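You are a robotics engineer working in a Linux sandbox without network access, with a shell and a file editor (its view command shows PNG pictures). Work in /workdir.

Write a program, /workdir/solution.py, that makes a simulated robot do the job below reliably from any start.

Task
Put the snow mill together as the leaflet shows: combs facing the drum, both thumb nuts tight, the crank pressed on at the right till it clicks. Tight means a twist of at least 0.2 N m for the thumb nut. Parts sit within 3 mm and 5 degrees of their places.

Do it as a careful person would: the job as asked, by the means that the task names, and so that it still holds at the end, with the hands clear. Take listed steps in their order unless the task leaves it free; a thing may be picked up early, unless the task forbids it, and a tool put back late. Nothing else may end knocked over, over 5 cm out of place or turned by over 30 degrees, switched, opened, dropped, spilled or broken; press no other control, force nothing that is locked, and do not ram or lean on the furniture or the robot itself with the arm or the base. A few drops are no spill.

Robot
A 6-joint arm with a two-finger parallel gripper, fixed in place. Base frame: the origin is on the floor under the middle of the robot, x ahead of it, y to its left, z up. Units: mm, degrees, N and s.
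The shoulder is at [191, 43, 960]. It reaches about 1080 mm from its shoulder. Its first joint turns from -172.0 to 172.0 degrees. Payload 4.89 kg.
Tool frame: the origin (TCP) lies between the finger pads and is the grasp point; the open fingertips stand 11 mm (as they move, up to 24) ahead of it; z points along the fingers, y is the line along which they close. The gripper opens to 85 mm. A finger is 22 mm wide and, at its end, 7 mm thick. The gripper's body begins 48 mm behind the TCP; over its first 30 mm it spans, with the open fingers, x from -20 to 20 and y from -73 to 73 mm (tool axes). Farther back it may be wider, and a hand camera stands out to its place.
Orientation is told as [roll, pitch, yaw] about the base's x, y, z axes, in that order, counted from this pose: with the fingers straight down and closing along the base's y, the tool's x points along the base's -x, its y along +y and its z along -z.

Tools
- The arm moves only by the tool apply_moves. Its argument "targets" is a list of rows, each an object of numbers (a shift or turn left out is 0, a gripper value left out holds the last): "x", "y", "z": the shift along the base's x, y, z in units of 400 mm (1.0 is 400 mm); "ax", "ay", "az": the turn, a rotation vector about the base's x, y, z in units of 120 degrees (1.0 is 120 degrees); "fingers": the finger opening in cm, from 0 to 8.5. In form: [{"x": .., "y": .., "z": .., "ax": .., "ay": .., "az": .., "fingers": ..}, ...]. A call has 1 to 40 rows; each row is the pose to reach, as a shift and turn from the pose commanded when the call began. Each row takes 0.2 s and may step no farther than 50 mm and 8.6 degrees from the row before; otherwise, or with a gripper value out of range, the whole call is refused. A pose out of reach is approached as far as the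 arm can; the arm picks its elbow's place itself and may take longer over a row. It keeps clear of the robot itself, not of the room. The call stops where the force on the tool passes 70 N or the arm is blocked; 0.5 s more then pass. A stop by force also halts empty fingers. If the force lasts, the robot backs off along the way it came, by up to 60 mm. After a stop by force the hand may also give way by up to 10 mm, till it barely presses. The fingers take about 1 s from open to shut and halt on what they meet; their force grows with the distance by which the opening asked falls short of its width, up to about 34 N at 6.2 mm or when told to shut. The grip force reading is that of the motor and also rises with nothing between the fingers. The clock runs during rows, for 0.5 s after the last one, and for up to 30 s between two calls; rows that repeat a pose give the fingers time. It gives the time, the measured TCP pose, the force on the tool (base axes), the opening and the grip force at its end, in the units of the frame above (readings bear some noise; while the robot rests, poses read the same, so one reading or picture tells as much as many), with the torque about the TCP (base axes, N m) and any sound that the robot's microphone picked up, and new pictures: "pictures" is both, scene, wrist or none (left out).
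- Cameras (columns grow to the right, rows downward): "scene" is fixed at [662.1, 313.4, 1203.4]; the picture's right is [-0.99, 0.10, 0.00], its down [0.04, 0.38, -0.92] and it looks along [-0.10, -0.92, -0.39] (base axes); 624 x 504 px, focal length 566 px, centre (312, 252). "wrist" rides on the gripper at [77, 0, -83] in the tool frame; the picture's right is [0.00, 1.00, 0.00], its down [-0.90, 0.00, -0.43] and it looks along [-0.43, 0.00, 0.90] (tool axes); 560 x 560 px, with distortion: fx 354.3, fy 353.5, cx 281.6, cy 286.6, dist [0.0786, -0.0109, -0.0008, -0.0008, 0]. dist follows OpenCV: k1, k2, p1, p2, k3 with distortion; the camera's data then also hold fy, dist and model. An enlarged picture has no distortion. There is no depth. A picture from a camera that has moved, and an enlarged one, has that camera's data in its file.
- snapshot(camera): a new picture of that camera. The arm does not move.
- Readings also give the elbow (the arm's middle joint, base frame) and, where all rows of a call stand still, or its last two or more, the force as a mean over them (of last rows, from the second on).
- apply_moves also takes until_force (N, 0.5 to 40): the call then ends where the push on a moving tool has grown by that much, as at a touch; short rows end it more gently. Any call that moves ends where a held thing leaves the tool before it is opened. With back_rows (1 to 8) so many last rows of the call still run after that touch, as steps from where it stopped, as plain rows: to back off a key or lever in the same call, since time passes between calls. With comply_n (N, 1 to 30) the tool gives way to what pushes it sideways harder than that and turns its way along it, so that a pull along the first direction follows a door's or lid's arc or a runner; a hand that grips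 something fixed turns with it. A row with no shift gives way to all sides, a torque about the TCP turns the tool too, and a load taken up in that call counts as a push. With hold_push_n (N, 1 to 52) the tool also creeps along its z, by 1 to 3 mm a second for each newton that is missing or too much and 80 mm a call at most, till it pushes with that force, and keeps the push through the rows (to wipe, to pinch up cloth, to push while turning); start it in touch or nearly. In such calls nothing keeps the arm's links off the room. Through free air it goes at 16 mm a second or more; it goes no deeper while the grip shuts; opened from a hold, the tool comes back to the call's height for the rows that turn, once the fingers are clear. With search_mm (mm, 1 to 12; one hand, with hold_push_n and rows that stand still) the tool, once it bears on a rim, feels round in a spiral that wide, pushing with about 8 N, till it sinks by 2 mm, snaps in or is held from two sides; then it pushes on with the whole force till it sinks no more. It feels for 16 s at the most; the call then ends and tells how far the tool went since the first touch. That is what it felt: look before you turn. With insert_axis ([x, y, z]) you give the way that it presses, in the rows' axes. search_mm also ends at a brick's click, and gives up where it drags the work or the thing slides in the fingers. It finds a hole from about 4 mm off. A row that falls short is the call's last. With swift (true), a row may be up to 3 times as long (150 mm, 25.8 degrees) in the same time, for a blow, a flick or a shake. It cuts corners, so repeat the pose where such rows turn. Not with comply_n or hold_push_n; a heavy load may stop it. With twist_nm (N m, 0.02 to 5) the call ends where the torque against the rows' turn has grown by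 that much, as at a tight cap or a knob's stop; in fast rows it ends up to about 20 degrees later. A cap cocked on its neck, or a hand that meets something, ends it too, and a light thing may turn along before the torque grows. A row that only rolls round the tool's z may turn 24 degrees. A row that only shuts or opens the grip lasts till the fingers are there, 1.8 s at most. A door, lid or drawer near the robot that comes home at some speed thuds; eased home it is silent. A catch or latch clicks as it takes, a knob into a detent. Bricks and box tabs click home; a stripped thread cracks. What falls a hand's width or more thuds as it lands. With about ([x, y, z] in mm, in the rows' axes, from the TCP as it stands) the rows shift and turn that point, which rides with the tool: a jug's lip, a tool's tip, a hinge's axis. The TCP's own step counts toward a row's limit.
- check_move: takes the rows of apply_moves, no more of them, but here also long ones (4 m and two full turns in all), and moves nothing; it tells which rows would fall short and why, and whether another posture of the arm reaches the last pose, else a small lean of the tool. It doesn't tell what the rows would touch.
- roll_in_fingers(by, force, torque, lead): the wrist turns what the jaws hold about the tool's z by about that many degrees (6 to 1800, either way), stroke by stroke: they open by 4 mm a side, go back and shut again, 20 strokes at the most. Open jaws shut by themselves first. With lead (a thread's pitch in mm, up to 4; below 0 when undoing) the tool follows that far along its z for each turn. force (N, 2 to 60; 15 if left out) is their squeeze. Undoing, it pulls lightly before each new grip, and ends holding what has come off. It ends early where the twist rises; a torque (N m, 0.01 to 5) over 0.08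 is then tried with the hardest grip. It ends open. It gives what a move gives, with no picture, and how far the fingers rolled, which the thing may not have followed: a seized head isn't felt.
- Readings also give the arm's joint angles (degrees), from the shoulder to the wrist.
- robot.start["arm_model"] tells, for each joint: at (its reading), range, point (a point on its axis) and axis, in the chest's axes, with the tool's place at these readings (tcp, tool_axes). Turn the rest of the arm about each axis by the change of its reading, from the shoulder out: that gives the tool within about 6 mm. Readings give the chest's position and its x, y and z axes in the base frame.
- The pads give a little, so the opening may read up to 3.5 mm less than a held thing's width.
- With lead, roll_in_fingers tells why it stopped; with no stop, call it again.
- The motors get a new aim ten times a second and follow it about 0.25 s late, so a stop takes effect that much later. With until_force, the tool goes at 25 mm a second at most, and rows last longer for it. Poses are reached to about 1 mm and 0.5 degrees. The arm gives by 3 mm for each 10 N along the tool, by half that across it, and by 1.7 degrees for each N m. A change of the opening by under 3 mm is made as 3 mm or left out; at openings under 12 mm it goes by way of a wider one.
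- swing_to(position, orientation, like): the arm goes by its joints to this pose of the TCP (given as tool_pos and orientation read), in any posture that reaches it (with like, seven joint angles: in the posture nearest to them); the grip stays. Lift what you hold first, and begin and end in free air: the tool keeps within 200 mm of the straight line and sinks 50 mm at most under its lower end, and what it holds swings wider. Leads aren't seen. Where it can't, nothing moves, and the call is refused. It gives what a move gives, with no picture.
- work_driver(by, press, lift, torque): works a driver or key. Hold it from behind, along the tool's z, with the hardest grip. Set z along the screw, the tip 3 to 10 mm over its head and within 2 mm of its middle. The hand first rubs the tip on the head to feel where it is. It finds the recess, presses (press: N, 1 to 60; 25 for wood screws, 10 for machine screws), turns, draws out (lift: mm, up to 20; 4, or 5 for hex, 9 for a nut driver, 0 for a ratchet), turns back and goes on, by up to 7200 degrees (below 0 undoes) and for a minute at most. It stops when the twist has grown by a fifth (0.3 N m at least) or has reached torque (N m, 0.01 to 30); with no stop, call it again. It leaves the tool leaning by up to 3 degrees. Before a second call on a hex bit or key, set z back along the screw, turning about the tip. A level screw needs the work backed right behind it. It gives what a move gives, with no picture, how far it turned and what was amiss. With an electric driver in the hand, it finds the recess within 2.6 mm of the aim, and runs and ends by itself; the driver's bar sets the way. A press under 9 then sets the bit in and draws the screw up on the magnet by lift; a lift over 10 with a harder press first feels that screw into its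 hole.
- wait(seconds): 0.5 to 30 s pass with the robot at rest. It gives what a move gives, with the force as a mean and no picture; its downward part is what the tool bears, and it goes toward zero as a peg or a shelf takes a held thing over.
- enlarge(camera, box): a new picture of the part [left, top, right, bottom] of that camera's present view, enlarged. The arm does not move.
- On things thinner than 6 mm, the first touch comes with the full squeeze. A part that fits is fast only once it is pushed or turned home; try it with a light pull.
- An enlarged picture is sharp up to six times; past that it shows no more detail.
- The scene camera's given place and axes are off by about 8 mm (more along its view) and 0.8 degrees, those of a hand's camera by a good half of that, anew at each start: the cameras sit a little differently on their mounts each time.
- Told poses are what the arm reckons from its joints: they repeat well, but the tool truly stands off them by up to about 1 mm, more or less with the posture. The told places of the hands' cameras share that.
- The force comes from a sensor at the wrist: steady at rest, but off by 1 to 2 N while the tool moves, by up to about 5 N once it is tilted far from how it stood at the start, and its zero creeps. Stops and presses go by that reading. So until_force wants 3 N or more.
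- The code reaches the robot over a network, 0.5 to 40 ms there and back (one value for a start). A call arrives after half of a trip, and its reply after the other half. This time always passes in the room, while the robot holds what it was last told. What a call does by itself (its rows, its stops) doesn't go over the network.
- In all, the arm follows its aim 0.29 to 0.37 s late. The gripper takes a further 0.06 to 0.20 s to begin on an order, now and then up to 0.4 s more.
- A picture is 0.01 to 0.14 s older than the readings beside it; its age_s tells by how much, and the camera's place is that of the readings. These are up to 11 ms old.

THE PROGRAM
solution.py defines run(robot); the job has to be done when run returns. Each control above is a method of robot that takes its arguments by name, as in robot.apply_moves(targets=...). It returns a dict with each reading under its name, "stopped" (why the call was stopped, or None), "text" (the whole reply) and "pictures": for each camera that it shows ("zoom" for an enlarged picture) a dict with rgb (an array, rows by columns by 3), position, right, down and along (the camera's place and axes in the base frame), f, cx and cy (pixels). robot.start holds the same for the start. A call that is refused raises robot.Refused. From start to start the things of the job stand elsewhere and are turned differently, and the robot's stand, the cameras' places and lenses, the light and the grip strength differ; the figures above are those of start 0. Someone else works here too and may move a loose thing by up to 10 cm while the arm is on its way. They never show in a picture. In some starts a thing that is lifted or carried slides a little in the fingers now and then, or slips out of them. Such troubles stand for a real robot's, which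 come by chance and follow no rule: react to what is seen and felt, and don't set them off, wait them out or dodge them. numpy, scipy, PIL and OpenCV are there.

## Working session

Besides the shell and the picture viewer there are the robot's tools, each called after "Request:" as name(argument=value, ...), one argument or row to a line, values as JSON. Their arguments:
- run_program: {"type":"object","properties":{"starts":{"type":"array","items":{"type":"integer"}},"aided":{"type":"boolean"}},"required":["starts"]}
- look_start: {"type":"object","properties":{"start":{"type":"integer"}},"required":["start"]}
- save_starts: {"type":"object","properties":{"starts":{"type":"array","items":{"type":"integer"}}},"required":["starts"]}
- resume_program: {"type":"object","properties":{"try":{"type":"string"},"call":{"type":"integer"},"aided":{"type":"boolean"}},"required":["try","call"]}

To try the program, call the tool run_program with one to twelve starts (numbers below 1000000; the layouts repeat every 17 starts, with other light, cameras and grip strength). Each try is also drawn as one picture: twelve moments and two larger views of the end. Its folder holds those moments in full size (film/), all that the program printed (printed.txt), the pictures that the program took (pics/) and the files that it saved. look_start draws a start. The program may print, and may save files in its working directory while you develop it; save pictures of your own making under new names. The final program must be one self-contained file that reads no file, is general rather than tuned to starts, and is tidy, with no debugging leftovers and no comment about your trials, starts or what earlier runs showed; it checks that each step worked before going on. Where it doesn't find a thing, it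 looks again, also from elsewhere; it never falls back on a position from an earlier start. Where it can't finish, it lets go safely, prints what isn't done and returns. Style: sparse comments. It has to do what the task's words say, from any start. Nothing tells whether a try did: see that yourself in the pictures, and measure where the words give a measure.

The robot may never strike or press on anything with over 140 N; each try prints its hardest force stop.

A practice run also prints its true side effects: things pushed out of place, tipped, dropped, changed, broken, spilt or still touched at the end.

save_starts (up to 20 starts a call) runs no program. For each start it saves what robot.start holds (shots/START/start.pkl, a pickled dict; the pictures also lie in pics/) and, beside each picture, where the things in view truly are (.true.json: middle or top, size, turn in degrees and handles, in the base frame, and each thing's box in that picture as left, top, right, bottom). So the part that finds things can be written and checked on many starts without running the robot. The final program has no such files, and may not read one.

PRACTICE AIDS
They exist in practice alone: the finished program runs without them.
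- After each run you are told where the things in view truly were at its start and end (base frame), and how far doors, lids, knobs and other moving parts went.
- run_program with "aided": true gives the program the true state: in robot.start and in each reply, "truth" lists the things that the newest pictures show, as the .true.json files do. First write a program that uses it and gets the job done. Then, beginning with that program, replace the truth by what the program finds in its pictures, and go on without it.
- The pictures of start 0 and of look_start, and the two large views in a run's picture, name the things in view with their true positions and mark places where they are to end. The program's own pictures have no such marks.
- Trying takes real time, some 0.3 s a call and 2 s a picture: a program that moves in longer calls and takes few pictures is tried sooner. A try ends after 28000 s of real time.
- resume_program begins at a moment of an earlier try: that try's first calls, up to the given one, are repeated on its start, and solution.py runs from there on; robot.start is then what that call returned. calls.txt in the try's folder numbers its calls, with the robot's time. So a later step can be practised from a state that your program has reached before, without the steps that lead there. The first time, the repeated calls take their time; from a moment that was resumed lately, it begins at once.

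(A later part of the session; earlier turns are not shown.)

```bash
cd /workdir && cat src/f_hands.py
```

```text
# ---------------------------------------------------------------- picking and placing

LIFT = 72.0
STEEP = 58.0

Plan = collections.namedtuple("Plan", "cost part grasp pick opening hold way")


class Handler(Bench):
    """Picks parts up and sets them down. A way is a list of part poses in the mill's frame."""

    def __init__(self, robot):
        super().__init__(robot)
        self.ground, self.reserved = None, []
        self.way_out, self.gripped = [], 0.0

    def rising(self, tool):
        return [tool] + [self.kin.nearest(raised(tool, rise)) for rise in (8, 18, 30, 45, LIFT)]

    def loose(self):
        return [p for p in self.parts if not p.seated and p.kind is not RESTS]

    def taking(self, part, grasp, things):
        """The easiest tool pose for this grasp, as (cost, pose, opening), or None."""
        tools = [part.pose @ twin @ inv(grasp.hold) for twin in part.kind.twins]
        for tool in sorted((tool for tool in tools if tilt(tool) < STEEP), key=self.kin.effort):
            if not all(self.kin.reaches(raised(tool, rise)) for rise in (0, 18)) or self.height(tool, grasp.width) < 1.5:
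                continue
            for cost, extra in ((0, 16), (2, 8)):
                opening = min(OPEN, grasp.width + extra)
                if all(self.room(T, opening, things, limit=4) > 3 - cost / 2
                       and clearance(gripper(opening), T, part.kind.model, part.pose, 2) > 0.7 for T in self.rising(tool)):
                    return self.kin.effort(tool) + cost, tool, opening
        return None

    def sweep(self, way, hold):
        tools = [self.mill @ T @ inv(hold) for T in way]
        return tools[:1] + self.kin.path(tools, 12)

    def passes(self, part, hold, width, way, without=(), margin=0.5):
        """Whether the hand can bring a part along its way and let go of it there."""
        tools = self.sweep(way, hold)
        if not all(self.kin.reaches(T) and self.height(T, width) > margin for T in tools):
            return False
        things = self.things([part, *without])
        loose = [(p.kind.model, p.pose) for p in self.loose() if p is not part and p not in without]
        return (all(self.room(T, width + 5, things, limit=1) > margin for T in self.rising(tools[-1]))
                and all(self.room(T, width, things, limit=1) > margin for T in tools[::-1])
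                and all(self.room(T, width, loose, [(part.kind.model, hold)], 6) > 5 for T in tools))

    def plan(self, parts, ways, without=(), steep=STEEP):
        """The cheapest plan to bring one of these parts along one of the ways, the first preferred, or None."""
        options, takes, best = [], {}, None
        for part in parts:
            for grasp in part.kind.grasps:
                least = min(tilt(part.pose @ twin @ inv(grasp.hold)) for twin in part.kind.twins)
                for (rank, way), twin in itertools.product(enumerate(ways), part.kind.twins if least < STEEP else ()):
                    end = self.mill @ way[-1] @ inv(grasp.hold @ twin)
                    if tilt(end) < steep and self.kin.reaches(end):
                        cost = grasp.cost + least / 6 + self.kin.effort(end) + rank / 12
                        options.append((cost, least, part, grasp, grasp.hold @ twin, way))
        for cost, least, part, grasp, hold, way in sorted(options, key=lambda o: o[0]):
            if best and cost >= best.cost:
                break
            key = id(part), id(grasp)
            if key not in takes:
                takes[key] = self.taking(part, grasp, self.things([part, *without]))
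            if takes[key]:
                effort, pick, opening = takes[key]
                cost += effort - least / 6
                if (not best or cost < best.cost - 0.3) and self.passes(part, hold, grasp.width, way, without):
                    best = Plan(cost, part, grasp, pick, opening, hold, way)
        return best

    def lose(self, part, why):
        self.parts.remove(part)
        self.held, self.last_seen = None, part.pose[:3, 3]
        raise Failed(f"the {part.kind.name} {why}")

    def check_grip(self):
        if self.held and self.arm.width < self.gripped - min(3.5, self.gripped / 2):
            self.held.pose = self.arm.tool @ self.hold
            self.lose(self.held, "slipped out of the fingers")

    def locate(self, part):
        """Corrects a lying part's pose by a close picture."""
        model, others = part.kind.model, self.things([part])
        seen, unhidden = (self.in_sight(model, part.pose, things, self.arm.tool) for things in (others, []))
        view = self.inspect(model, part.pose, others, seen < 0.6 * unhidden and part.pose[2, 3] < self.table() + 50)
        T, score = self.weigh(part.kind, part.pose, [view], others, 4)
        print("  locate", part.kind.name, round(score, 2), untwist(inv(part.pose) @ T))
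        if score < 0.9 * part.kind.sure:
            self.lose(part, "is no longer there")
        part.pose = T

    def pick(self, plan):
        """Looks once more, grips the part and lifts it."""
        arm, part = self.arm, plan.part
        grasp = inv(part.pose) @ plan.pick
        self.travel(self.rising(plan.pick)[-1])
        arm.grip(OPEN if self.room(arm.tool, OPEN, self.things(), limit=6) > 5 else plan.opening)
        self.locate(part)
        tool = part.pose @ grasp
        if gap(tool, plan.pick)[0] > 4:
            raise Failed(f"the {part.kind.name} lies otherwise than thought")
        arm.grip(plan.opening)
        self.way_out = self.rising(tool)[2:]
        if gap(arm.tool, self.way_out[-1])[0] > 10:
            self.travel(self.way_out[-1])
        if not (arm.follow(self.way_out[-2::-1], 5, until_force=5) and self.straddle(tool)):
            self.lose(part, "is not where the fingers went for it")
        arm.grip(0)
        print("  grip", part.kind.name, arm.width, plan.grasp.width, arm.force)
        if not -min(4, plan.grasp.width / 2) < arm.width - plan.grasp.width < 2:
            arm.grip(plan.opening)
            self.lose(part, "was missed by the fingers")
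        self.held, self.gripped = part, arm.width
        self.hold = centred(inv(arm.tool) @ tool @ plan.hold, plan.hold)
        self.leave()
        self.check_grip()

    def straddle(self, tool):
        """Lowers the open fingers over the last stretch, edging sideways if one of them lands on the part."""
        for side in (0, 0.8, -0.8):
            T = tool @ pose(y=side)
            self.arm.settle(raised(T, 18))
            if self.arm.feel(T, 5, 1.5):
                self.arm.settle(T)
                return True
        return False

    def leave(self):
        """Takes the hand back out of a tight place."""
        way, self.way_out = self.way_out, []
        if way:
            self.arm.go(way[0], step=6)
            self.arm.go(*way[1:] or way, step=20)

    def regard(self):
        """Finds how the part sits in the fingers."""
        arm, model = self.arm, self.held.kind.model
        view, T = self.close_up(model, arm.tool @ self.hold), arm.tool @ self.hold
        self.check_grip()
        pads, found = arm.tool @ pose(z=fingertip(arm.width) - 5), []
        search = pads @ grid((0, 8, 1), (2, 8, 1), (4, 14, 2)) @ inv(pads) @ T
        for guess, bonus in ((T, 1.12), (best_match([view], model, T, search, blur=0.7)[0], 1)):
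            U = refine([view], model, guess, [1, 0.4, 0.7, 0.6, 2, 0.6], axes=pads)[0]
            found.append((bonus * best_match([view], model, U, U[None], blur=0.4)[1], U))
        score, U = max(found, key=lambda f: f[0])
        print("  regard", np.array([f[0] for f in found]), untwist(inv(pads) @ U @ inv(T) @ pads), arm.force)
        self.hold = inv(arm.tool) @ U

    def mill_here(self):
        """The mill's pose as the camera sees it from where the hand stands."""
        view = self.picture(carry(self.mill, list(itertools.product((-55, 55), (-65, 65), (60, 125)))))
        others = self.things()[1:] + [(model, self.arm.tool @ hold) for model, hold in self.load()]
        T, support = refine([view], MILL, self.mill, [0.6, 0.6, 0.3, 0.05, 0.05, 0.15], others, (1.2, 0.7, 0.4, 0.2))
        print("  mill", untwist(inv(self.mill) @ T), round(support, 2))
        return T if support > 0.4 else self.mill

    def let_go(self, extra=6.0):
        self.check_grip()
        self.held.pose, self.held = self.arm.tool @ self.hold, None
        self.arm.grip(self.arm.width + extra)
        self.way_out = self.rising(self.arm.tool)[2:]
        self.leave()

    def spots(self, part, lying, keep_off=()):
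        """Free places on the table for a part in this attitude, the roomy and the near ones first."""
        model, things = part.kind.model, self.things([part]) + self.reserved + list(keep_off)
        now = carry(inv(self.mill), part.pose[:3, 3])[:2]
        places = [p for p in itertools.product(range(-400, 400, 20), range(-280, 200, 20))
                  if cv2.pointPolygonTest(self.ground, p, True) > min(model.radius - 25, 25)
                  and self.kin.solve(shifted(DOWN, carry(self.mill, [*p, 0]))).spare.min() > 50]
        centre, taken = carry(lying, model.middle) * [1, 1, 0], []
        for margin, (x, y) in itertools.product((45, 25, 12), sorted(places, key=lambda p: np.linalg.norm(p - now))):
            post = carry(self.mill, [[x, y, 5]])
            if (any(np.hypot(x - a, y - b) < 45 for a, b in taken)
                    or any(other.nearness(carry(inv(O), post), margin) < margin for other, O in things)):
                continue
            for yaw in range(0, 360, 30):
                T = pose(x, y, 0, yaw) @ pose(*-centre) @ lying
                if all(clearance(model, self.mill @ T, *thing, margin) >= margin for thing in things):
                    taken.append((x, y))
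                    yield T

    def set_down(self, spot):
        """Lowers the held part till the table bears it."""
        arm, part = self.arm, self.held
        self.travel(self.kin.nearest(self.mill @ raised(spot, LIFT) @ inv(self.hold)))
        self.regard()
        tool, self.way_out = self.mill @ spot @ inv(self.hold), [arm.tool]
        if not arm.feel(raised(tool, 5), 5, 4):
            self.reserved.append((part.kind.model, self.mill @ spot))
            raise Failed(f"something lies where the {part.kind.name} was to be put down")
        arm.feel(raised(tool, -1.5), 3, 0.7)
        self.let_go()
        part.pose = self.mill @ spot

    def put_back(self):
        """Sets the held part down anywhere."""
        part = self.held
        part.pose = self.arm.tool @ self.hold
        for lying in (part.kind.lying, *part.kind.fallen):
            for spot in itertools.islice(self.spots(part, lying), 100):
                if (tilt(self.mill @ spot @ inv(self.hold)) < STEEP + 5
                        and self.passes(part, self.hold, self.arm.width, [raised(spot, 20), spot], margin=-1)):
                    return self.set_down(spot)
        raise Failed(f"no place to put the {part.kind.name} down")

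    def prepare(self, parts, ways, steep=STEEP, patience=2):
        """A plan, after moving aside the loose parts that stand in its way, or None."""
        for _ in range(6):
            plan = self.plan(parts, ways, steep=steep)
            if plan or not patience:
                return plan
            plan = self.plan(parts, ways, self.loose(), steep)
            if not plan:
                return None
            shapes = [(gripper(plan.opening), T) for T in self.rising(plan.pick)]
            for T in self.sweep(plan.way, plan.hold):
                shapes += [(gripper(plan.grasp.width + 5), T), (plan.part.kind.model, T @ plan.hold)]
            blocker = min((p for p in self.loose() if p is not plan.part),
                          key=lambda p: min(clearance(p.kind.model, p.pose, *shape, 60) for shape in shapes))
            if not self.park(blocker, self.spots(blocker, blocker.kind.lying, shapes), patience - 1):
                return None
        return None

    def park(self, part, spots, patience=1):
        """Moves a part to one of these places. Tells whether it could."""
        plan = self.prepare([part], [[raised(T, 20), T] for T in itertools.islice(spots, 36)], patience=patience)
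        if plan:
            print("park", part.kind.name, untwist(plan.way[-1]).round(), round(plan.cost, 1))
            self.pick(plan)
            self.set_down(plan.way[-1])
        return bool(plan)

    def regrasp(self, part, ways, steep):
        """Lays a part so that it can be taken as its ways need, or turns it part way over. Tells whether it could."""
        spots = (T for T in itertools.islice(self.spots(part, part.kind.lying), 150)
                 if self.plan([Part(part.kind, self.mill @ T)], ways, self.loose(), steep))
        if self.park(part, spots):
            return True
        return any(self.park(part, self.spots(part, lying)) for lying in part.kind.fallen[:1] if part.pose[2, 2] < -0.7)

    def fetch(self, kind, ways, steep=STEEP):
        """Brings a part of this kind to the start of one of the ways, and tells which."""
        if self.held and self.held.kind is not kind:
            self.put_back()
        if not self.held:
            for _ in range(4):
                parts = [p for p in self.loose() if p.kind is kind]
                plan = self.prepare(parts, ways, steep)
                if plan or not any(self.regrasp(part, ways, steep) for part in parts):
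                    break
            if not plan:
                raise Failed(f"no way to bring the {kind.name} to the mill")
            print("fetch", kind.name, round(plan.cost, 1), round(tilt(plan.pick)), plan.opening)
            self.pick(plan)
            ways = [plan.way]
        for way in ways:
            if self.passes(self.held, self.hold, self.arm.width, way, margin=-1.5):
                self.travel(self.mill @ way[0] @ inv(self.hold))
                self.regard()
                if self.passes(self.held, self.hold, self.arm.width, way, margin=-1.5):
                    return way
        self.put_back()
        raise Failed(f"the {kind.name} has slid in the fingers")

    def recover(self, keep_hold):
        """Gets the hand clear and every part accounted for."""
        self.leave()
        self.check_grip()
        if self.held and not keep_hold:
            self.put_back()
        if self.missing():
            self.arm.grip(OPEN)
            self.find_again(self.last_seen)
        if self.missing():
            raise Failed("not found: " + ", ".join(kind.name for kind in self.missing()))


def centred(hold, planned):
    """A hold after the pads have squared the part up: only what lies in their plane is left of its offset."""
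    return twist(untwist(hold @ inv(planned)) * [1, 0, 1, 0, 1, 0]) @ planned
```

```bash
cd /workdir && cat src/g_job.py; cat dev/hooks.py dev/resume.py dev/ed.py
```

```text
# ---------------------------------------------------------------- the job

RUNWAY = Model([box(-60, 75, -200, -60, 0, 60)])
CRANK_ROOM = Model([box(60, 140, -75, 75, 0, 60)])
TIPS = np.array([(x, y, fingertip(0) - z) for x, z in ((-11, 2.7), (-8.5, 0), (8.5, 0), (11, 2.7)) for y in (-6.6, 6.6)])
PITCH = 1.0
TIGHT = 0.32
HUB = 59.8


def feel_round(depth_at, enough, tries=9):
    """Tries small sideways offsets, near the best so far, till one lets the part in. Gives it, or None."""
    untried = [np.array(cell) * 0.55 for cell in itertools.product(range(-4, 5), repeat=2)]
    best, least = np.zeros(2), np.inf
    for _ in range(tries):
        untried.sort(key=lambda c: np.linalg.norm(c - best) + 0.3 * np.linalg.norm(c))
        offset = untried.pop(0)
        left = depth_at(offset)
        if left < enough:
            return offset
        if left < least - 1.2:
            best, least = offset, left
    return None


class Job(Handler):
    def __init__(self, robot):
        super().__init__(robot)
        self.started = None

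    def aim(self, mill, T):
        return mill @ T @ inv(self.hold)

    def pusher(self, part, home, point, direction, run_up):
        """The tool poses at the start and the end of a push that ends on this point of the mill's frame."""
        options, others = [], self.things([part])
        for side, lean, yaw in itertools.product(range(0, 360, 45), (0, 15, 25, 35, 45), range(0, 360, 90)):
            turned = pose(yaw=side) @ pose(pitch=lean) @ pose(yaw=yaw - side) @ DOWN
            tips = carry(turned, TIPS)
            lead = tips[tips @ direction > (tips @ direction).max() - 0.5].mean(0)
            start, near, end = (self.mill @ shifted(turned, point - back * direction - lead) for back in (run_up, 3, 0))
            if self.kin.reaches(start) and self.kin.reaches(end):
                options.append((self.kin.effort(end), start, near, end))
        for _, start, near, end in sorted(options, key=lambda o: o[0]):
            if (self.room(end, 0, others, limit=3) > 2 and self.height(end, 0) > 5
                    and self.room(near, 0, [(part.kind.model, self.mill @ home)], limit=3) > 1.5
                    and all(self.room(T, 0, self.things(), limit=3) > 2 for T in self.rising(start))):
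                return start, end
        raise Failed(f"no room to push the {part.kind.name}")

    def push(self, part, home, point, direction, run_up, force):
        """Pushes a part home with the shut fingertips. Tells how far short they stopped."""
        arm, direction = self.arm, np.array(direction, float)
        start, end = self.pusher(part, home, carry(home, point), direction, run_up)
        along = self.mill[:3, :3] @ direction
        arm.grip(0)
        self.travel(start)
        self.way_out = [start] + self.rising(start)[3:]
        if arm.feel(shifted(end, -7 * along), force, 3):
            arm.feel(shifted(end, 4 * along), force, 0.7)
        short = (end - arm.tool)[:3, 3] @ along
        print("  push", round(tilt(end)), short, arm.force)
        part.pose = shifted(self.mill @ home, -max(0.0, short) * along)
        self.leave()
        return short

    def offset(self, part, seat, axis=2, move=False):
        """How far a picture shows the part from its seat, looking mainly along one axis; None if it is not there."""
        model, T, others = part.kind.model, self.mill @ seat, self.things([part])
        view = self.inspect(model, T, others, move)
        U = best_match([view], model, T, T @ grid((axis, 14, 1)), others, 0.7)[0]
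        sigma = np.r_[0.5 + 1.5 * np.eye(3)[axis], 1, 1, 1]
        U, support = refine([view], model, U, sigma, others, axes=shifted(self.mill, carry(U, model.middle) - self.mill[:3, 3]))
        print("  confirm", part.kind.name, untwist(inv(T) @ U), round(support, 2),
              round(best_match([view], model, U, U[None], others)[1], 2))
        return inv(T) @ U if support > 0.52 else None

    def confirm(self, part, seat, axis=2):
        """Looks, twice if need be, whether the part sits in its place."""
        for move in (False, True, True):
            off = self.offset(part, seat, axis, move)
            if off is not None and gap(off, np.eye(4))[0] < 2.2 and gap(off, np.eye(4))[1] < 3.5:
                part.pose, part.seated = self.mill @ seat, True
                return
        if off is None:
            self.lose(part, "is not in its place")
        part.pose = self.mill @ seat @ off
        raise Failed(f"the {part.kind.name} does not sit right")

    def slide_in(self, kind, way, home, handle):
        """Starts the drawer or the screen into the bay by its handle, and pushes it home."""
        arm = self.arm
        if not self.started:
            self.fetch(kind, [way])
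            self.way_out = [arm.tool]
            if not arm.follow([self.aim(self.mill, T) for T in way[1:-1]], 4, until_force=5):
                raise Failed(f"the {kind.name} met something on its way")
            self.regard()
            mill = self.mill_here()
            self.way_out = [self.aim(mill, T) for T in way[-2::-1]]

            for side, drop in ((0, 0), (0, 1.2), (1.2, 0.6), (-1.2, 0.6), (0, -1.2), (0, 2.4)):
                start, end = (self.aim(mill, shifted(T, [side, 0, -drop])) for T in way[-2:])
                arm.settle(start)
                arm.feel(end, 5, 1.5)
                self.check_grip()
                print("  slid", side, drop, round(gap(arm.tool, end)[0], 1))
                if gap(arm.tool, end)[0] < 6:
                    break
            else:
                raise Failed(f"the {kind.name} does not slide in")
            self.started = self.held
            self.let_go()
        part = self.started
        for force in (7, 12):
            run_up = np.linalg.norm((self.mill @ home - part.pose)[:3, 3]) + 9
            short = self.push(part, home, handle, (0, 1, 0), run_up, force)
            if short < -2.4:
                self.started = None
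                self.lose(part, "is not in the bay")
            if short < 1.5:
                part.pose, part.seated = self.mill @ home, True
                return
        self.confirm(part, home, 1)

    def lower(self, mill, seat, entry, end, enough):
        """Lowers the held part to a height over its seat; on the rim, it feels round for the opening."""
        arm, self.way_out = self.arm, [self.arm.tool]

        def left(offset):
            above, inside, near, last = (self.aim(mill, shifted(seat, (*offset, rise)))
                                         for rise in (entry + 2.5, max(entry - 6, end + 3), end + 3, end))
            arm.settle(above)
            if arm.feel(inside, 4, 0.7) and arm.feel(near, 6, 2):
                arm.feel(last, 4, 0.6)
            self.check_grip()
            print("  lower", offset, untwist(inv(seat) @ inv(mill) @ arm.tool @ self.hold))
            return (arm.tool - last)[2, 3]

        if feel_round(left, enough) is None:
            raise Failed(f"the {self.held.kind.name} does not go in")

    def drop_in(self, kind, seat, entry, end=-1.0, top=0.0):
        self.fetch(kind, [[raised(seat, max(entry, top) + 8), raised(seat, max(end, 0.5))]])
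        part = self.held
        self.lower(self.mill_here(), seat, entry, end, min(7, (entry - end) / 2))
        self.let_go(5)
        self.confirm(part, seat)

    def screw_on(self, seat):
        """Sets a nut on its stud and turns it down, stroke by stroke, till it is tight."""
        arm = self.arm
        self.fetch(NUTS, [[raised(seat, 20), raised(seat, 0.5)]], steep=9)
        part, mill, width = self.held, self.mill_here(), self.gripped
        self.lower(mill, seat, 11.2, 5.5, 3)
        stud = shifted(mill, (arm.tool @ self.hold - mill)[:3, 3])
        grasp, things = inv(stud) @ arm.tool, self.things()
        travel = (stud - mill @ seat)[2, 3]

        def tool(angle, turned):
            return stud @ pose(z=-min(travel, PITCH * turned / 360), yaw=angle) @ grasp

        def free(angle):
            return (abs(self.kin.solve(arm.tool).roll - angle) < 160
                    and all(self.kin.reaches(T) and self.room(T, width + 8, things, limit=1) > 0.5
                            for T in (tool(angle, 0), tool(angle, 1e4))))

        first, last = (max([0, *itertools.takewhile(free, range(s * 10, s * 200, s * 10))], key=abs) for s in SIDES)
        print("  span", first, last, travel)
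        angle, turned, snug = 0.0, 0.0, False
        self.held = None
        while turned < 4500:
            stops = np.linspace(angle, last, 2 + int(angle - last) // 20)[1:]
            done = not arm.follow([tool(a, turned + angle - a) for a in stops], turn=1.5 if snug else 7,
                                  twist_nm=TIGHT if snug else 0.08)
            now = angle + wrap(heading(inv(stud) @ arm.tool @ inv(grasp)) - (angle + last) / 2) - (angle - last) / 2
            turned += angle - now
            print("  stroke", round(now), round(turned), arm.force, arm.reply["moment"], arm.width)
            if done and snug:
                break
            snug = snug or done
            arm.grip(width + 8)
            arm.go(*(tool(a, turned) for a in np.linspace(now, first, 2 + int(first - now) // 20)[1:]))
            arm.settle(tool(first, turned))
            arm.grip(0)
            angle = first
        arm.grip(width + 8)
        self.way_out = self.rising(arm.tool)[2:]
        self.leave()
        self.confirm(part, seat)

    def press_on(self):
        """Slides the crank onto the shaft and presses till it clicks."""
        arm = self.arm
        way = self.fetch(CRANKS, [[pose(86, 0, 100, roll=roll), pose(58.5, 0, 100, roll=roll)] for roll in (8, 10, 6)])
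        part, mill = self.held, self.mill_here()
        self.way_out, inward, arm.sounds = [arm.tool], -mill[:3, 0], ""

        def at(x, offset):
            return self.aim(mill, shifted(way[0], [x - way[0][0, 3], *offset]))

        def left(offset):
            arm.settle(at(80, offset))
            arm.feel(at(66, offset), 5, 0.7)
            self.check_grip()
            print("  crank", offset, untwist(inv(mill) @ arm.tool @ self.hold))
            return (at(66, offset) - arm.tool)[:3, 3] @ inward

        offset = feel_round(left, 4)
        if offset is None:
            raise Failed("the crank does not go onto the shaft")
        for force in (8, 14, 24):
            if "snap" not in arm.sounds:
                arm.feel(at(56, offset), force, 0.5)
                print("  press", force, untwist(inv(mill) @ arm.tool @ self.hold), arm.sounds)
        if "snap" not in arm.sounds:
            raise Failed("the crank does not click")
        arm.settle(at(HUB, offset))
        self.let_go()
        arm.rest(3)
        seats = [pose(HUB, 0, 100, roll=roll) for roll in range(-170, 20, 10)]
        others = self.things([part])
        view = self.inspect(CRANK, self.mill @ seats[8], others)
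        T, _ = max((best_match([view], CRANK, self.mill @ T, self.mill @ T @ grid((3, 5, 1)), others) for T in seats),
                   key=lambda found: found[1])
        print("  hangs", untwist(inv(self.mill) @ T), _)
        self.confirm(part, inv(self.mill) @ T, 0)

    def look_round(self):
        self.find_mill()
        self.calibrate()
        self.survey()
        if self.missing():
            raise Failed("not found: " + ", ".join(kind.name for kind in self.missing()))
        self.ground = cv2.convexHull(np.float32([carry(inv(self.mill), p.pose[:3, 3])[:2] for p in self.parts]))
        self.reserved = [(RUNWAY, self.mill), (CRANK_ROOM, self.mill)]

    def steps(self):
        """The leaflet's steps: a name, a method and its arguments."""
        yield "drawer", self.slide_in, DRAWERS, [
            pose(24, -112, 90), pose(24, -112, 45), pose(0, -112, 30), pose(0, -112, 7.5), pose(0, -58, 7.5)
        ], pose(0, 0.5, 5.8), (0, -65.6, 30)
        yield "screen", self.slide_in, SCREENS, [
            pose(26, -100, 90), pose(26, -100, 78), pose(0, -100, 74), pose(0, -97, 67.4, roll=-3), pose(0, -54, 66.9)
        ], pose(0, 0.2, 66.4), (0, -69.1, 9)
        for s, side in zip(SIDES, ("right", "left")):
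            yield f"{side} bearing", self.drop_in, BEARINGS, pose(s * 46.2, 0, 84.7), 36
        for yaw, side in ((180, "back"), (0, "front")):
            yield f"{side} comb", self.drop_in, COMBS, pose(yaw=yaw) @ pose(0, -31.3, 78.4), 42
        yield "drum", self.drop_in, DRUMS, pose(0, 0, 100), 25, -1.0, 45
        for s, side in zip(SIDES, ("right", "left")):
            yield f"{side} keeper", self.drop_in, KEEPERS, pose(s * 46.2, 0, 100.7), 20, 4.3
        yield "hopper", self.drop_in, HOPPERS, pose(0, 0, 120.2), 14.4
        for s, side in zip(SIDES, ("back", "front")):
            yield f"{side} thumb nut", self.screw_on, pose(*s * STUD, 123.5)
        yield "crank", self.press_on
        yield "lid", self.drop_in, LIDS, pose(0, 0, 162.2), 7.6

    def attempt(self, step, *arguments):
        """Does a step, trying again after each mishap."""
        self.started = None
        for count in range(8):
            try:
                self.recover(keep_hold=count % 2 == 1)
                return step(*arguments)
            except Failed as failure:
                reason = failure
        raise reason


def run(robot):
    job = Job(robot)
    job.look_round()
    for name, step, *arguments in job.steps():
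        job.attempt(step, *arguments)


# ---- dev hooks
import sys as _sys, pickle as _pickle, time as _time, traceback as _tb, builtins as _b
np.set_printoptions(suppress=True, linewidth=200, precision=2)
_LOG = {"views": [], "fits": [], "states": [], "calls": 0}
def print(*a, **k):
    if a and str(a[0]) == "  search": _LOG["quiet"] = True
    if not _LOG.get("quiet"):
        _b.print(*a, **k, file=open("log.txt", "a"))
        if a and (not str(a[0]).startswith(("  ", "fetch", "park", "CAL")) or str(a[0]).startswith("   !")): _b.print(*a, **k)
    else:
        _b.print(*a, **k, file=open("search.txt", "a"))
        if not a: _LOG["quiet"] = False
_View = View.__init__
def _init(self, picture, camera, tool=None, width=None):
    _View(self, picture, camera, tool, width)
    self.id = len(_LOG["views"])
    _LOG["views"].append(dict(jpg=cv2.imencode(".png", self.rgb)[1], f=picture["f"], cx=picture["cx"], cy=picture["cy"], camera=camera, tool=tool, width=width))
View.__init__ = _init
_refine = refine
def refine(views, model, T, *a, **k):
    out = _refine(views, model, T, *a, **k)
    name = next((n for n, v in globals().items() if v is model), None)
    _LOG["fits"].append(([(v.id, v.camera) for v in views], name, T, out[0], out[1]))
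    return out
class _Count:
    def __init__(self, robot): self._r = robot
    def __getattr__(self, n):
        v = getattr(self._r, n)
        if n in ("start", "Refused"): return v
        def f(*a, **k):
            _LOG["calls"] += 1
            return v(*a, **k)
        return f
_run = run
def run(robot):
    t = _time.process_time()
    try:
        _run(_Count(robot))
    except Exception:
        e = _sys.exc_info(); print("FAILED", repr(e[1]), [(f.name, f.lineno) for f in _tb.extract_tb(e[2])][1:])
    finally:
        print("cpu", round(_time.process_time() - t))
        _pickle.dump(_LOG, open("log.pkl", "wb"))
def _finit(self, *a):
    Exception.__init__(self, *a); print("   !", *a, f"(call {_LOG['calls']}, view {len(_LOG['views'])})")
Failed.__init__ = _finit
_note = Arm.note
def _nnote(self, reply):
    skip = ("text", "time_s", "tool_pos", "orientation", "force", "moment", "width", "grip_force", "joint angles", "elbow", "pictures", "mean force", "chest position", "chest axes", "arm_model", "truth", "joints allow a turn about the tool's z of")
    extra = {k: v for k, v in reply.items() if k not in skip and v and not k.startswith("stopped in") and "changed by as much as was asked" not in str(v)}
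    if extra: print("   ~", reply["time_s"], _LOG["calls"], str(extra)[:300])
    return _note(self, reply)
Arm.note = _nnote
_cp = Arm.can_pass
def _ncp(self, poses):
    ok = _cp(self, poses)
    if not ok: print("   cannot pass", _LOG["calls"])
    return ok
Arm.can_pass = _ncp
_attempt = Job.attempt
def _nattempt(self, step, *a):
    if self.mill is not None and self.parts:
        _LOG["states"].append(dict(call=_LOG["calls"], mill=self.mill, leaflet=self.leaflet, mount=self.arm.mount, ground=self.ground,
                                   parts=[(p.kind.name, p.pose, p.seated) for p in self.parts]))
        print("  == step", len(_LOG["states"]) - 1, "call", _LOG["calls"], "view", len(_LOG["views"]))
    return _attempt(self, step, *a)
Job.attempt = _nattempt
# resume.py RUN FIRST [LAST]: builds a solution.py that goes on from the start of step FIRST of that run
from common import *
import subprocess
L=pickle.load(open(rundir(sys.argv[1])+'/log.pkl','rb')); k=int(sys.argv[2]); last=int(sys.argv[3]) if len(sys.argv)>3 else 99
st=L['states'][k]; s=int(sys.argv[1].split('start')[1]); w=pickle.load(open(f'/workdir/shots/{s%17}/start.pkl','rb'))['pictures']['wrist']
r=lambda a:'np.array(%s)'%np.asarray(a).tolist()
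open('/tmp/res.py','w').write(f'''
def _run(robot):
    robot.start.setdefault("pictures", {{}})["wrist"] = dict(rgb=np.zeros((560, 560, 3)), f={w['f']}, cx={w['cx']}, cy={w['cy']})
    job = Job(robot)
    job.mill, job.leaflet, job.arm.mount, job.ground = {r(st['mill'])}, {r(st['leaflet'])}, {r(st['mount'])}, np.float32({r(st['ground'])})
    job.reserved = [(RUNWAY, job.mill), (CRANK_ROOM, job.mill)]
    for name, T, seated in [{', '.join('(%r, %s, %r)'%(n,r(T),z) for n,T,z in st['parts'])}]:
        job.parts.append(Part(next(k for k in KINDS if k.name == name), T)); job.parts[-1].seated = seated
    for name, step, *arguments in list(job.steps())[{k}:{last+1}]:
        job.attempt(step, *arguments)
''')
subprocess.run(['/workdir/build.sh','/tmp/res.py']); print('resume at call',st['call'])
def edit(p, *pairs):
    p='/workdir/src/'+p; s=open(p).read()
    for a,b in pairs:
        assert s.count(a)==1,(p,a,s.count(a)); s=s.replace(a,b)
    open(p,'w').write(s)
def between(p,a,b,new):
    p='/workdir/src/'+p; s=open(p).read(); i=s.index(a); j=s.index(b,i) if b else len(s); open(p,'w').write(s[:i]+new+s[j:])
```

```bash
cd /workdir && cat dev/fake.py dev/common.py dev/t6.py dev/fits.py dev/truth.py; ls runs | tail -30; ls runs/023_start4 
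```

```text
# geometry-only stand-in for the robot
from common import *
g=load('a-z'); globals().update(g)
from truth import truth
import os
mills=pickle.load(open('/workdir/dev/mills.pkl','rb'))
NAMES={'snow screen':SCREENS,'snow drawer':DRAWERS,'brass bearing':BEARINGS,'bearing keeper':KEEPERS,'steel comb':COMBS,'toothed drum':DRUMS,'mill hopper':HOPPERS,'hopper lid':LIDS,'thumb nut':NUTS,'mill crank':CRANKS,'drum rest':RESTS}
LEAF={4:(-42,167,2.3),1:(0,209,0),0:(-7,201,-1),2:(-100,137,-8),3:(-58,198,-1),6:(0,209,0),7:(-68,209,0),12:(14,194,-1.5),13:(-101,147,3),15:(72,164,3.7)}
STATES=pickle.load(open('/workdir/dev/states.pkl','rb')) if os.path.exists('/workdir/dev/states.pkl') else {}
def make(s,st=None):
    class R: start=pickle.load(open(f'/workdir/shots/{s%17}/start.pkl','rb'))
    j=Job(R); st=st or STATES.get(s)
    if st:
        j.mill,j.leaflet=st['mill'],st['leaflet']
        for n,T,z in st['parts']: j.parts.append(Part(next(k for k in KINDS if k.name==n),T)); j.parts[-1].seated=z
    else:
        j.mill=mills[s].copy(); j.mill[2,3]=740
        j.mill=pose(*j.mill[:3,3],heading(j.mill))
        x,y,a=LEAF.get(s,(0,209,0)); j.leaflet=j.mill@pose(x,y,0,a)
        for n,T in truth(s):
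            k=NAMES[n]
            if k is CRANKS: T=shifted(T,[0,0,-10.6])@k.lying
            if not any(p.kind is k and gap(p.pose,T)[0]<5 for p in j.parts): j.parts.append(Part(k,T))
        if not any(p.kind is RESTS for p in j.parts):
            for p in list(j.parts):
                if p.kind is DRUMS: j.parts.append(Part(RESTS,raised(p.pose,-33)))
    j.ground=st['ground'] if st else cv2.convexHull(np.float32([carry(inv(j.mill),p.pose[:3,3])[:2] for p in j.parts]))
    j.reserved=[(RUNWAY,j.mill),(CRANK_ROOM,j.mill)]
    return j
def stub(j):
    a=j.arm; n=[0]
    def follow(poses,step=40,turn=7,**k):
        for T in poses: assert j.kin.reaches(T,0),('unreachable',j.kin.solve(T).spare,j.kin.solve(T).roll)
        a.tool=poses[-1]; a.sounds='snap'
        if 'twist_nm' in k: n[0]+=1; return n[0]%4<2
        return True
    def grip(w):
        a.width=min(w,85)
        if w==0 and getattr(j,'want',None): a.width=j.want; j.want=None
    a.follow=follow; a.grip=grip; a.can_pass=lambda p:True; a.rest=lambda *x:None
    j.close_up=lambda *x:None; j.locate=lambda *x:True; j.regard=lambda:None; j.mill_here=lambda:j.mill; j.scene=lambda:None
    pick=j.pick
    def p2(plan): j.want=plan.grasp.width; pick(plan)
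    j.pick=p2
    def offset(part,seat,axis=2,move=False): j.inspect(part.kind.model,j.mill@seat,j.things([part]),move); return np.eye(4)
    j.offset=offset
    class V:
        def shows(s,*a): return False
    j.close_up=lambda *x:V()
    push=j.push
    j.push=lambda *x: push(*x)*0
    a.tool=shifted(DOWN,carry(j.mill,[0,-100,300])); a.width=85
    return j
def trial(j,label,first=0):
    import io,contextlib,traceback
    t=time.time(); out=io.StringIO(); ok=True
    with contextlib.redirect_stdout(out):
        try:
            for name,step,*args in list(j.steps())[first:]: j.started=None; step(*args)
        except Exception as e: ok=False; print('FAIL',name,repr(e),[f.name for f in traceback.extract_tb(e.__traceback__)][1:])
    ls=[l for l in out.getvalue().splitlines() if l[0]!=' ' or ('span' in l and '1' not in l[:9])]
    print(label,round(time.time()-t),'s;','; '.join(l[:200] if 'FAIL' in l else l.split('[')[0].replace('fetch ','')[:22] for l in ls if not(l.startswith('fetch') and float(l.split()[-3])<4)),flush=True)
    return ok
if __name__=='__main__':
    for s in map(int,sys.argv[1:]): trial(stub(make(s)),s)
import sys,pickle,json,time,glob
def load(files='abc'):
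    g={}
    exec(compile(''.join(open(f).read() for f in sorted(glob.glob('/workdir/src/[%s]_*.py'%files))),'sol','exec'),g); return g
import numpy as np, cv2
np.set_printoptions(suppress=True,linewidth=190,precision=2)
def rundir(k):
    return sorted(glob.glob(f'/workdir/runs/*{k}'))[-1]
def views(g,k):
    L=pickle.load(open(rundir(k)+'/log.pkl','rb'))
    class Lazy(dict):
        def __missing__(s,i):
            v=L['views'][i]; s[i]=g['View'](dict(rgb=cv2.imdecode(v['jpg'],1),f=v['f'],cx=v['cx'],cy=v['cy']),v['camera'],v['tool'],v['width']); s[i].id=i; return s[i]
    return Lazy(),L
def overlay(g,v,things,scale=1.0,gain=True,text=''):
    im=v.rgb.astype(np.float32)
    if gain: im=255*(im/max(60,np.percentile(im,99.5))).clip(0,1)**.75
    im=cv2.resize(np.uint8(im),None,fx=scale,fy=scale,interpolation=cv2.INTER_CUBIC if scale>1 else cv2.INTER_AREA)
    for k,(m,T,*c) in enumerate(things):
        o=g['Outline'](v,m,T,hand=m not in [x[0] for x in v.hand()])
        if len(o.points):
            for p in (o.project(g['inv'](v.camera)@T)[0]+.5)*scale: im[int(p[1]),int(p[0])]=c[0] if c else (255,0,255)
    cv2.putText(im,text,(4,14),0,.45,(255,255,0)); return im
def sheet(ims,n,out='/workdir/v/t.png'):
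    h=max(i.shape[0] for i in ims); w=max(i.shape[1] for i in ims); S=np.zeros((h*((len(ims)+n-1)//n),w*n,3),np.uint8)
    for k,i in enumerate(ims): S[k//n*h:k//n*h+i.shape[0],k%n*w:k%n*w+i.shape[1]]=i
    cv2.imwrite(out,S[...,::-1])
from common import *
g=load('abcde'); globals().update(g)
from truth import truth
cal=pickle.load(open('cal.pkl','rb'))
class R: start=pickle.load(open('/workdir/shots/9/start.pkl','rb'))
for k in sys.argv[1:] or cal:
    M,mt=cal[k]; V,L=views(g,k); s=int(k.split('start')[1]); vs=[V[i] for i in list(range(11,17))]
    for v in vs: v.camera=v.tool@mt
    b=Bench(R); b.mill=M; b.spot_leaflet(vs); t=time.time(); print(k,untwist(inv(M)@b.leaflet))
    b.search(vs,(-450,420),(-330,230)); tr=truth(s)
    print('  t',round(time.time()-t),[k.name for k in b.missing()],'BAD',[(p.kind.name,round(d)) for p in b.parts for d in [min(np.linalg.norm((p.pose-U)[:2,3])+abs(wrap((heading(p.pose)-heading(U))*360/p.kind.period)*p.kind.period/360) for n,U in tr)] if d>6])
# usage: fits.py run first last [cols] : overlays of logged views with the last fit(s) made on them
from common import *
g=load('abc'); globals().update(g)
V,L=views(g,sys.argv[1]); n=len(L['views'])
ids=[int(a)%n for a in sys.argv[2].split(',')] if ',' in sys.argv[2] else list(range(*[int(a)%n if int(a)<0 else int(a) for a in (sys.argv[2].split(':')+[n])[:2]]))
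cols=int(sys.argv[3]) if len(sys.argv)>3 else 3; sc=float(sys.argv[4]) if len(sys.argv)>4 else .6
ims=[]
for i in ids:
    fs=[f for f in L['fits'] if [k for k,_ in f[0]]==[i] and f[1]]
    best={}
    for f in fs:
        if f[1] not in best or f[4]>=best[f[1]][4]: best[f[1]]=f
    v=V[i]; ims.append(overlay(g,v,[(g[f[1]],f[3]) for f in best.values()] if len(sys.argv)<6 else [],sc*800/v.size[0],text=f'{i} '+' '.join(f'{f[1]} {f[4]:.2f}' for f in best.values())))
sheet(ims,cols); print(n)
import json,glob
from lay import MOD,tpose
def truth(s):
    th={}
    for c in ('scene','wrist'):
        for t in json.load(open(f'/workdir/shots/{s%17}/pics/000_{c}.true.json'))['things']: th[(t['name'],tuple(t['centre']))]=t
    return [(t['name'],tpose(t)[1]) for t in th.values() if t['name'] in MOD]
014_start1
015_start0
015_start1
016_start0
016_start1
017_start0
017_start1
018_start1
019_start1
020_start1
021_start1
022_start0
022_start10
022_start2
022_start3
022_start5
022_start8
023_start0
023_start10
023_start11
023_start12
023_start13
023_start14
023_start16
023_start2
023_start4
023_start6
023_start7
023_start9
024_start4
calls.txt
film
film.png
log.pkl
log.txt
pics
printed.txt
search.txt
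solution.py
```

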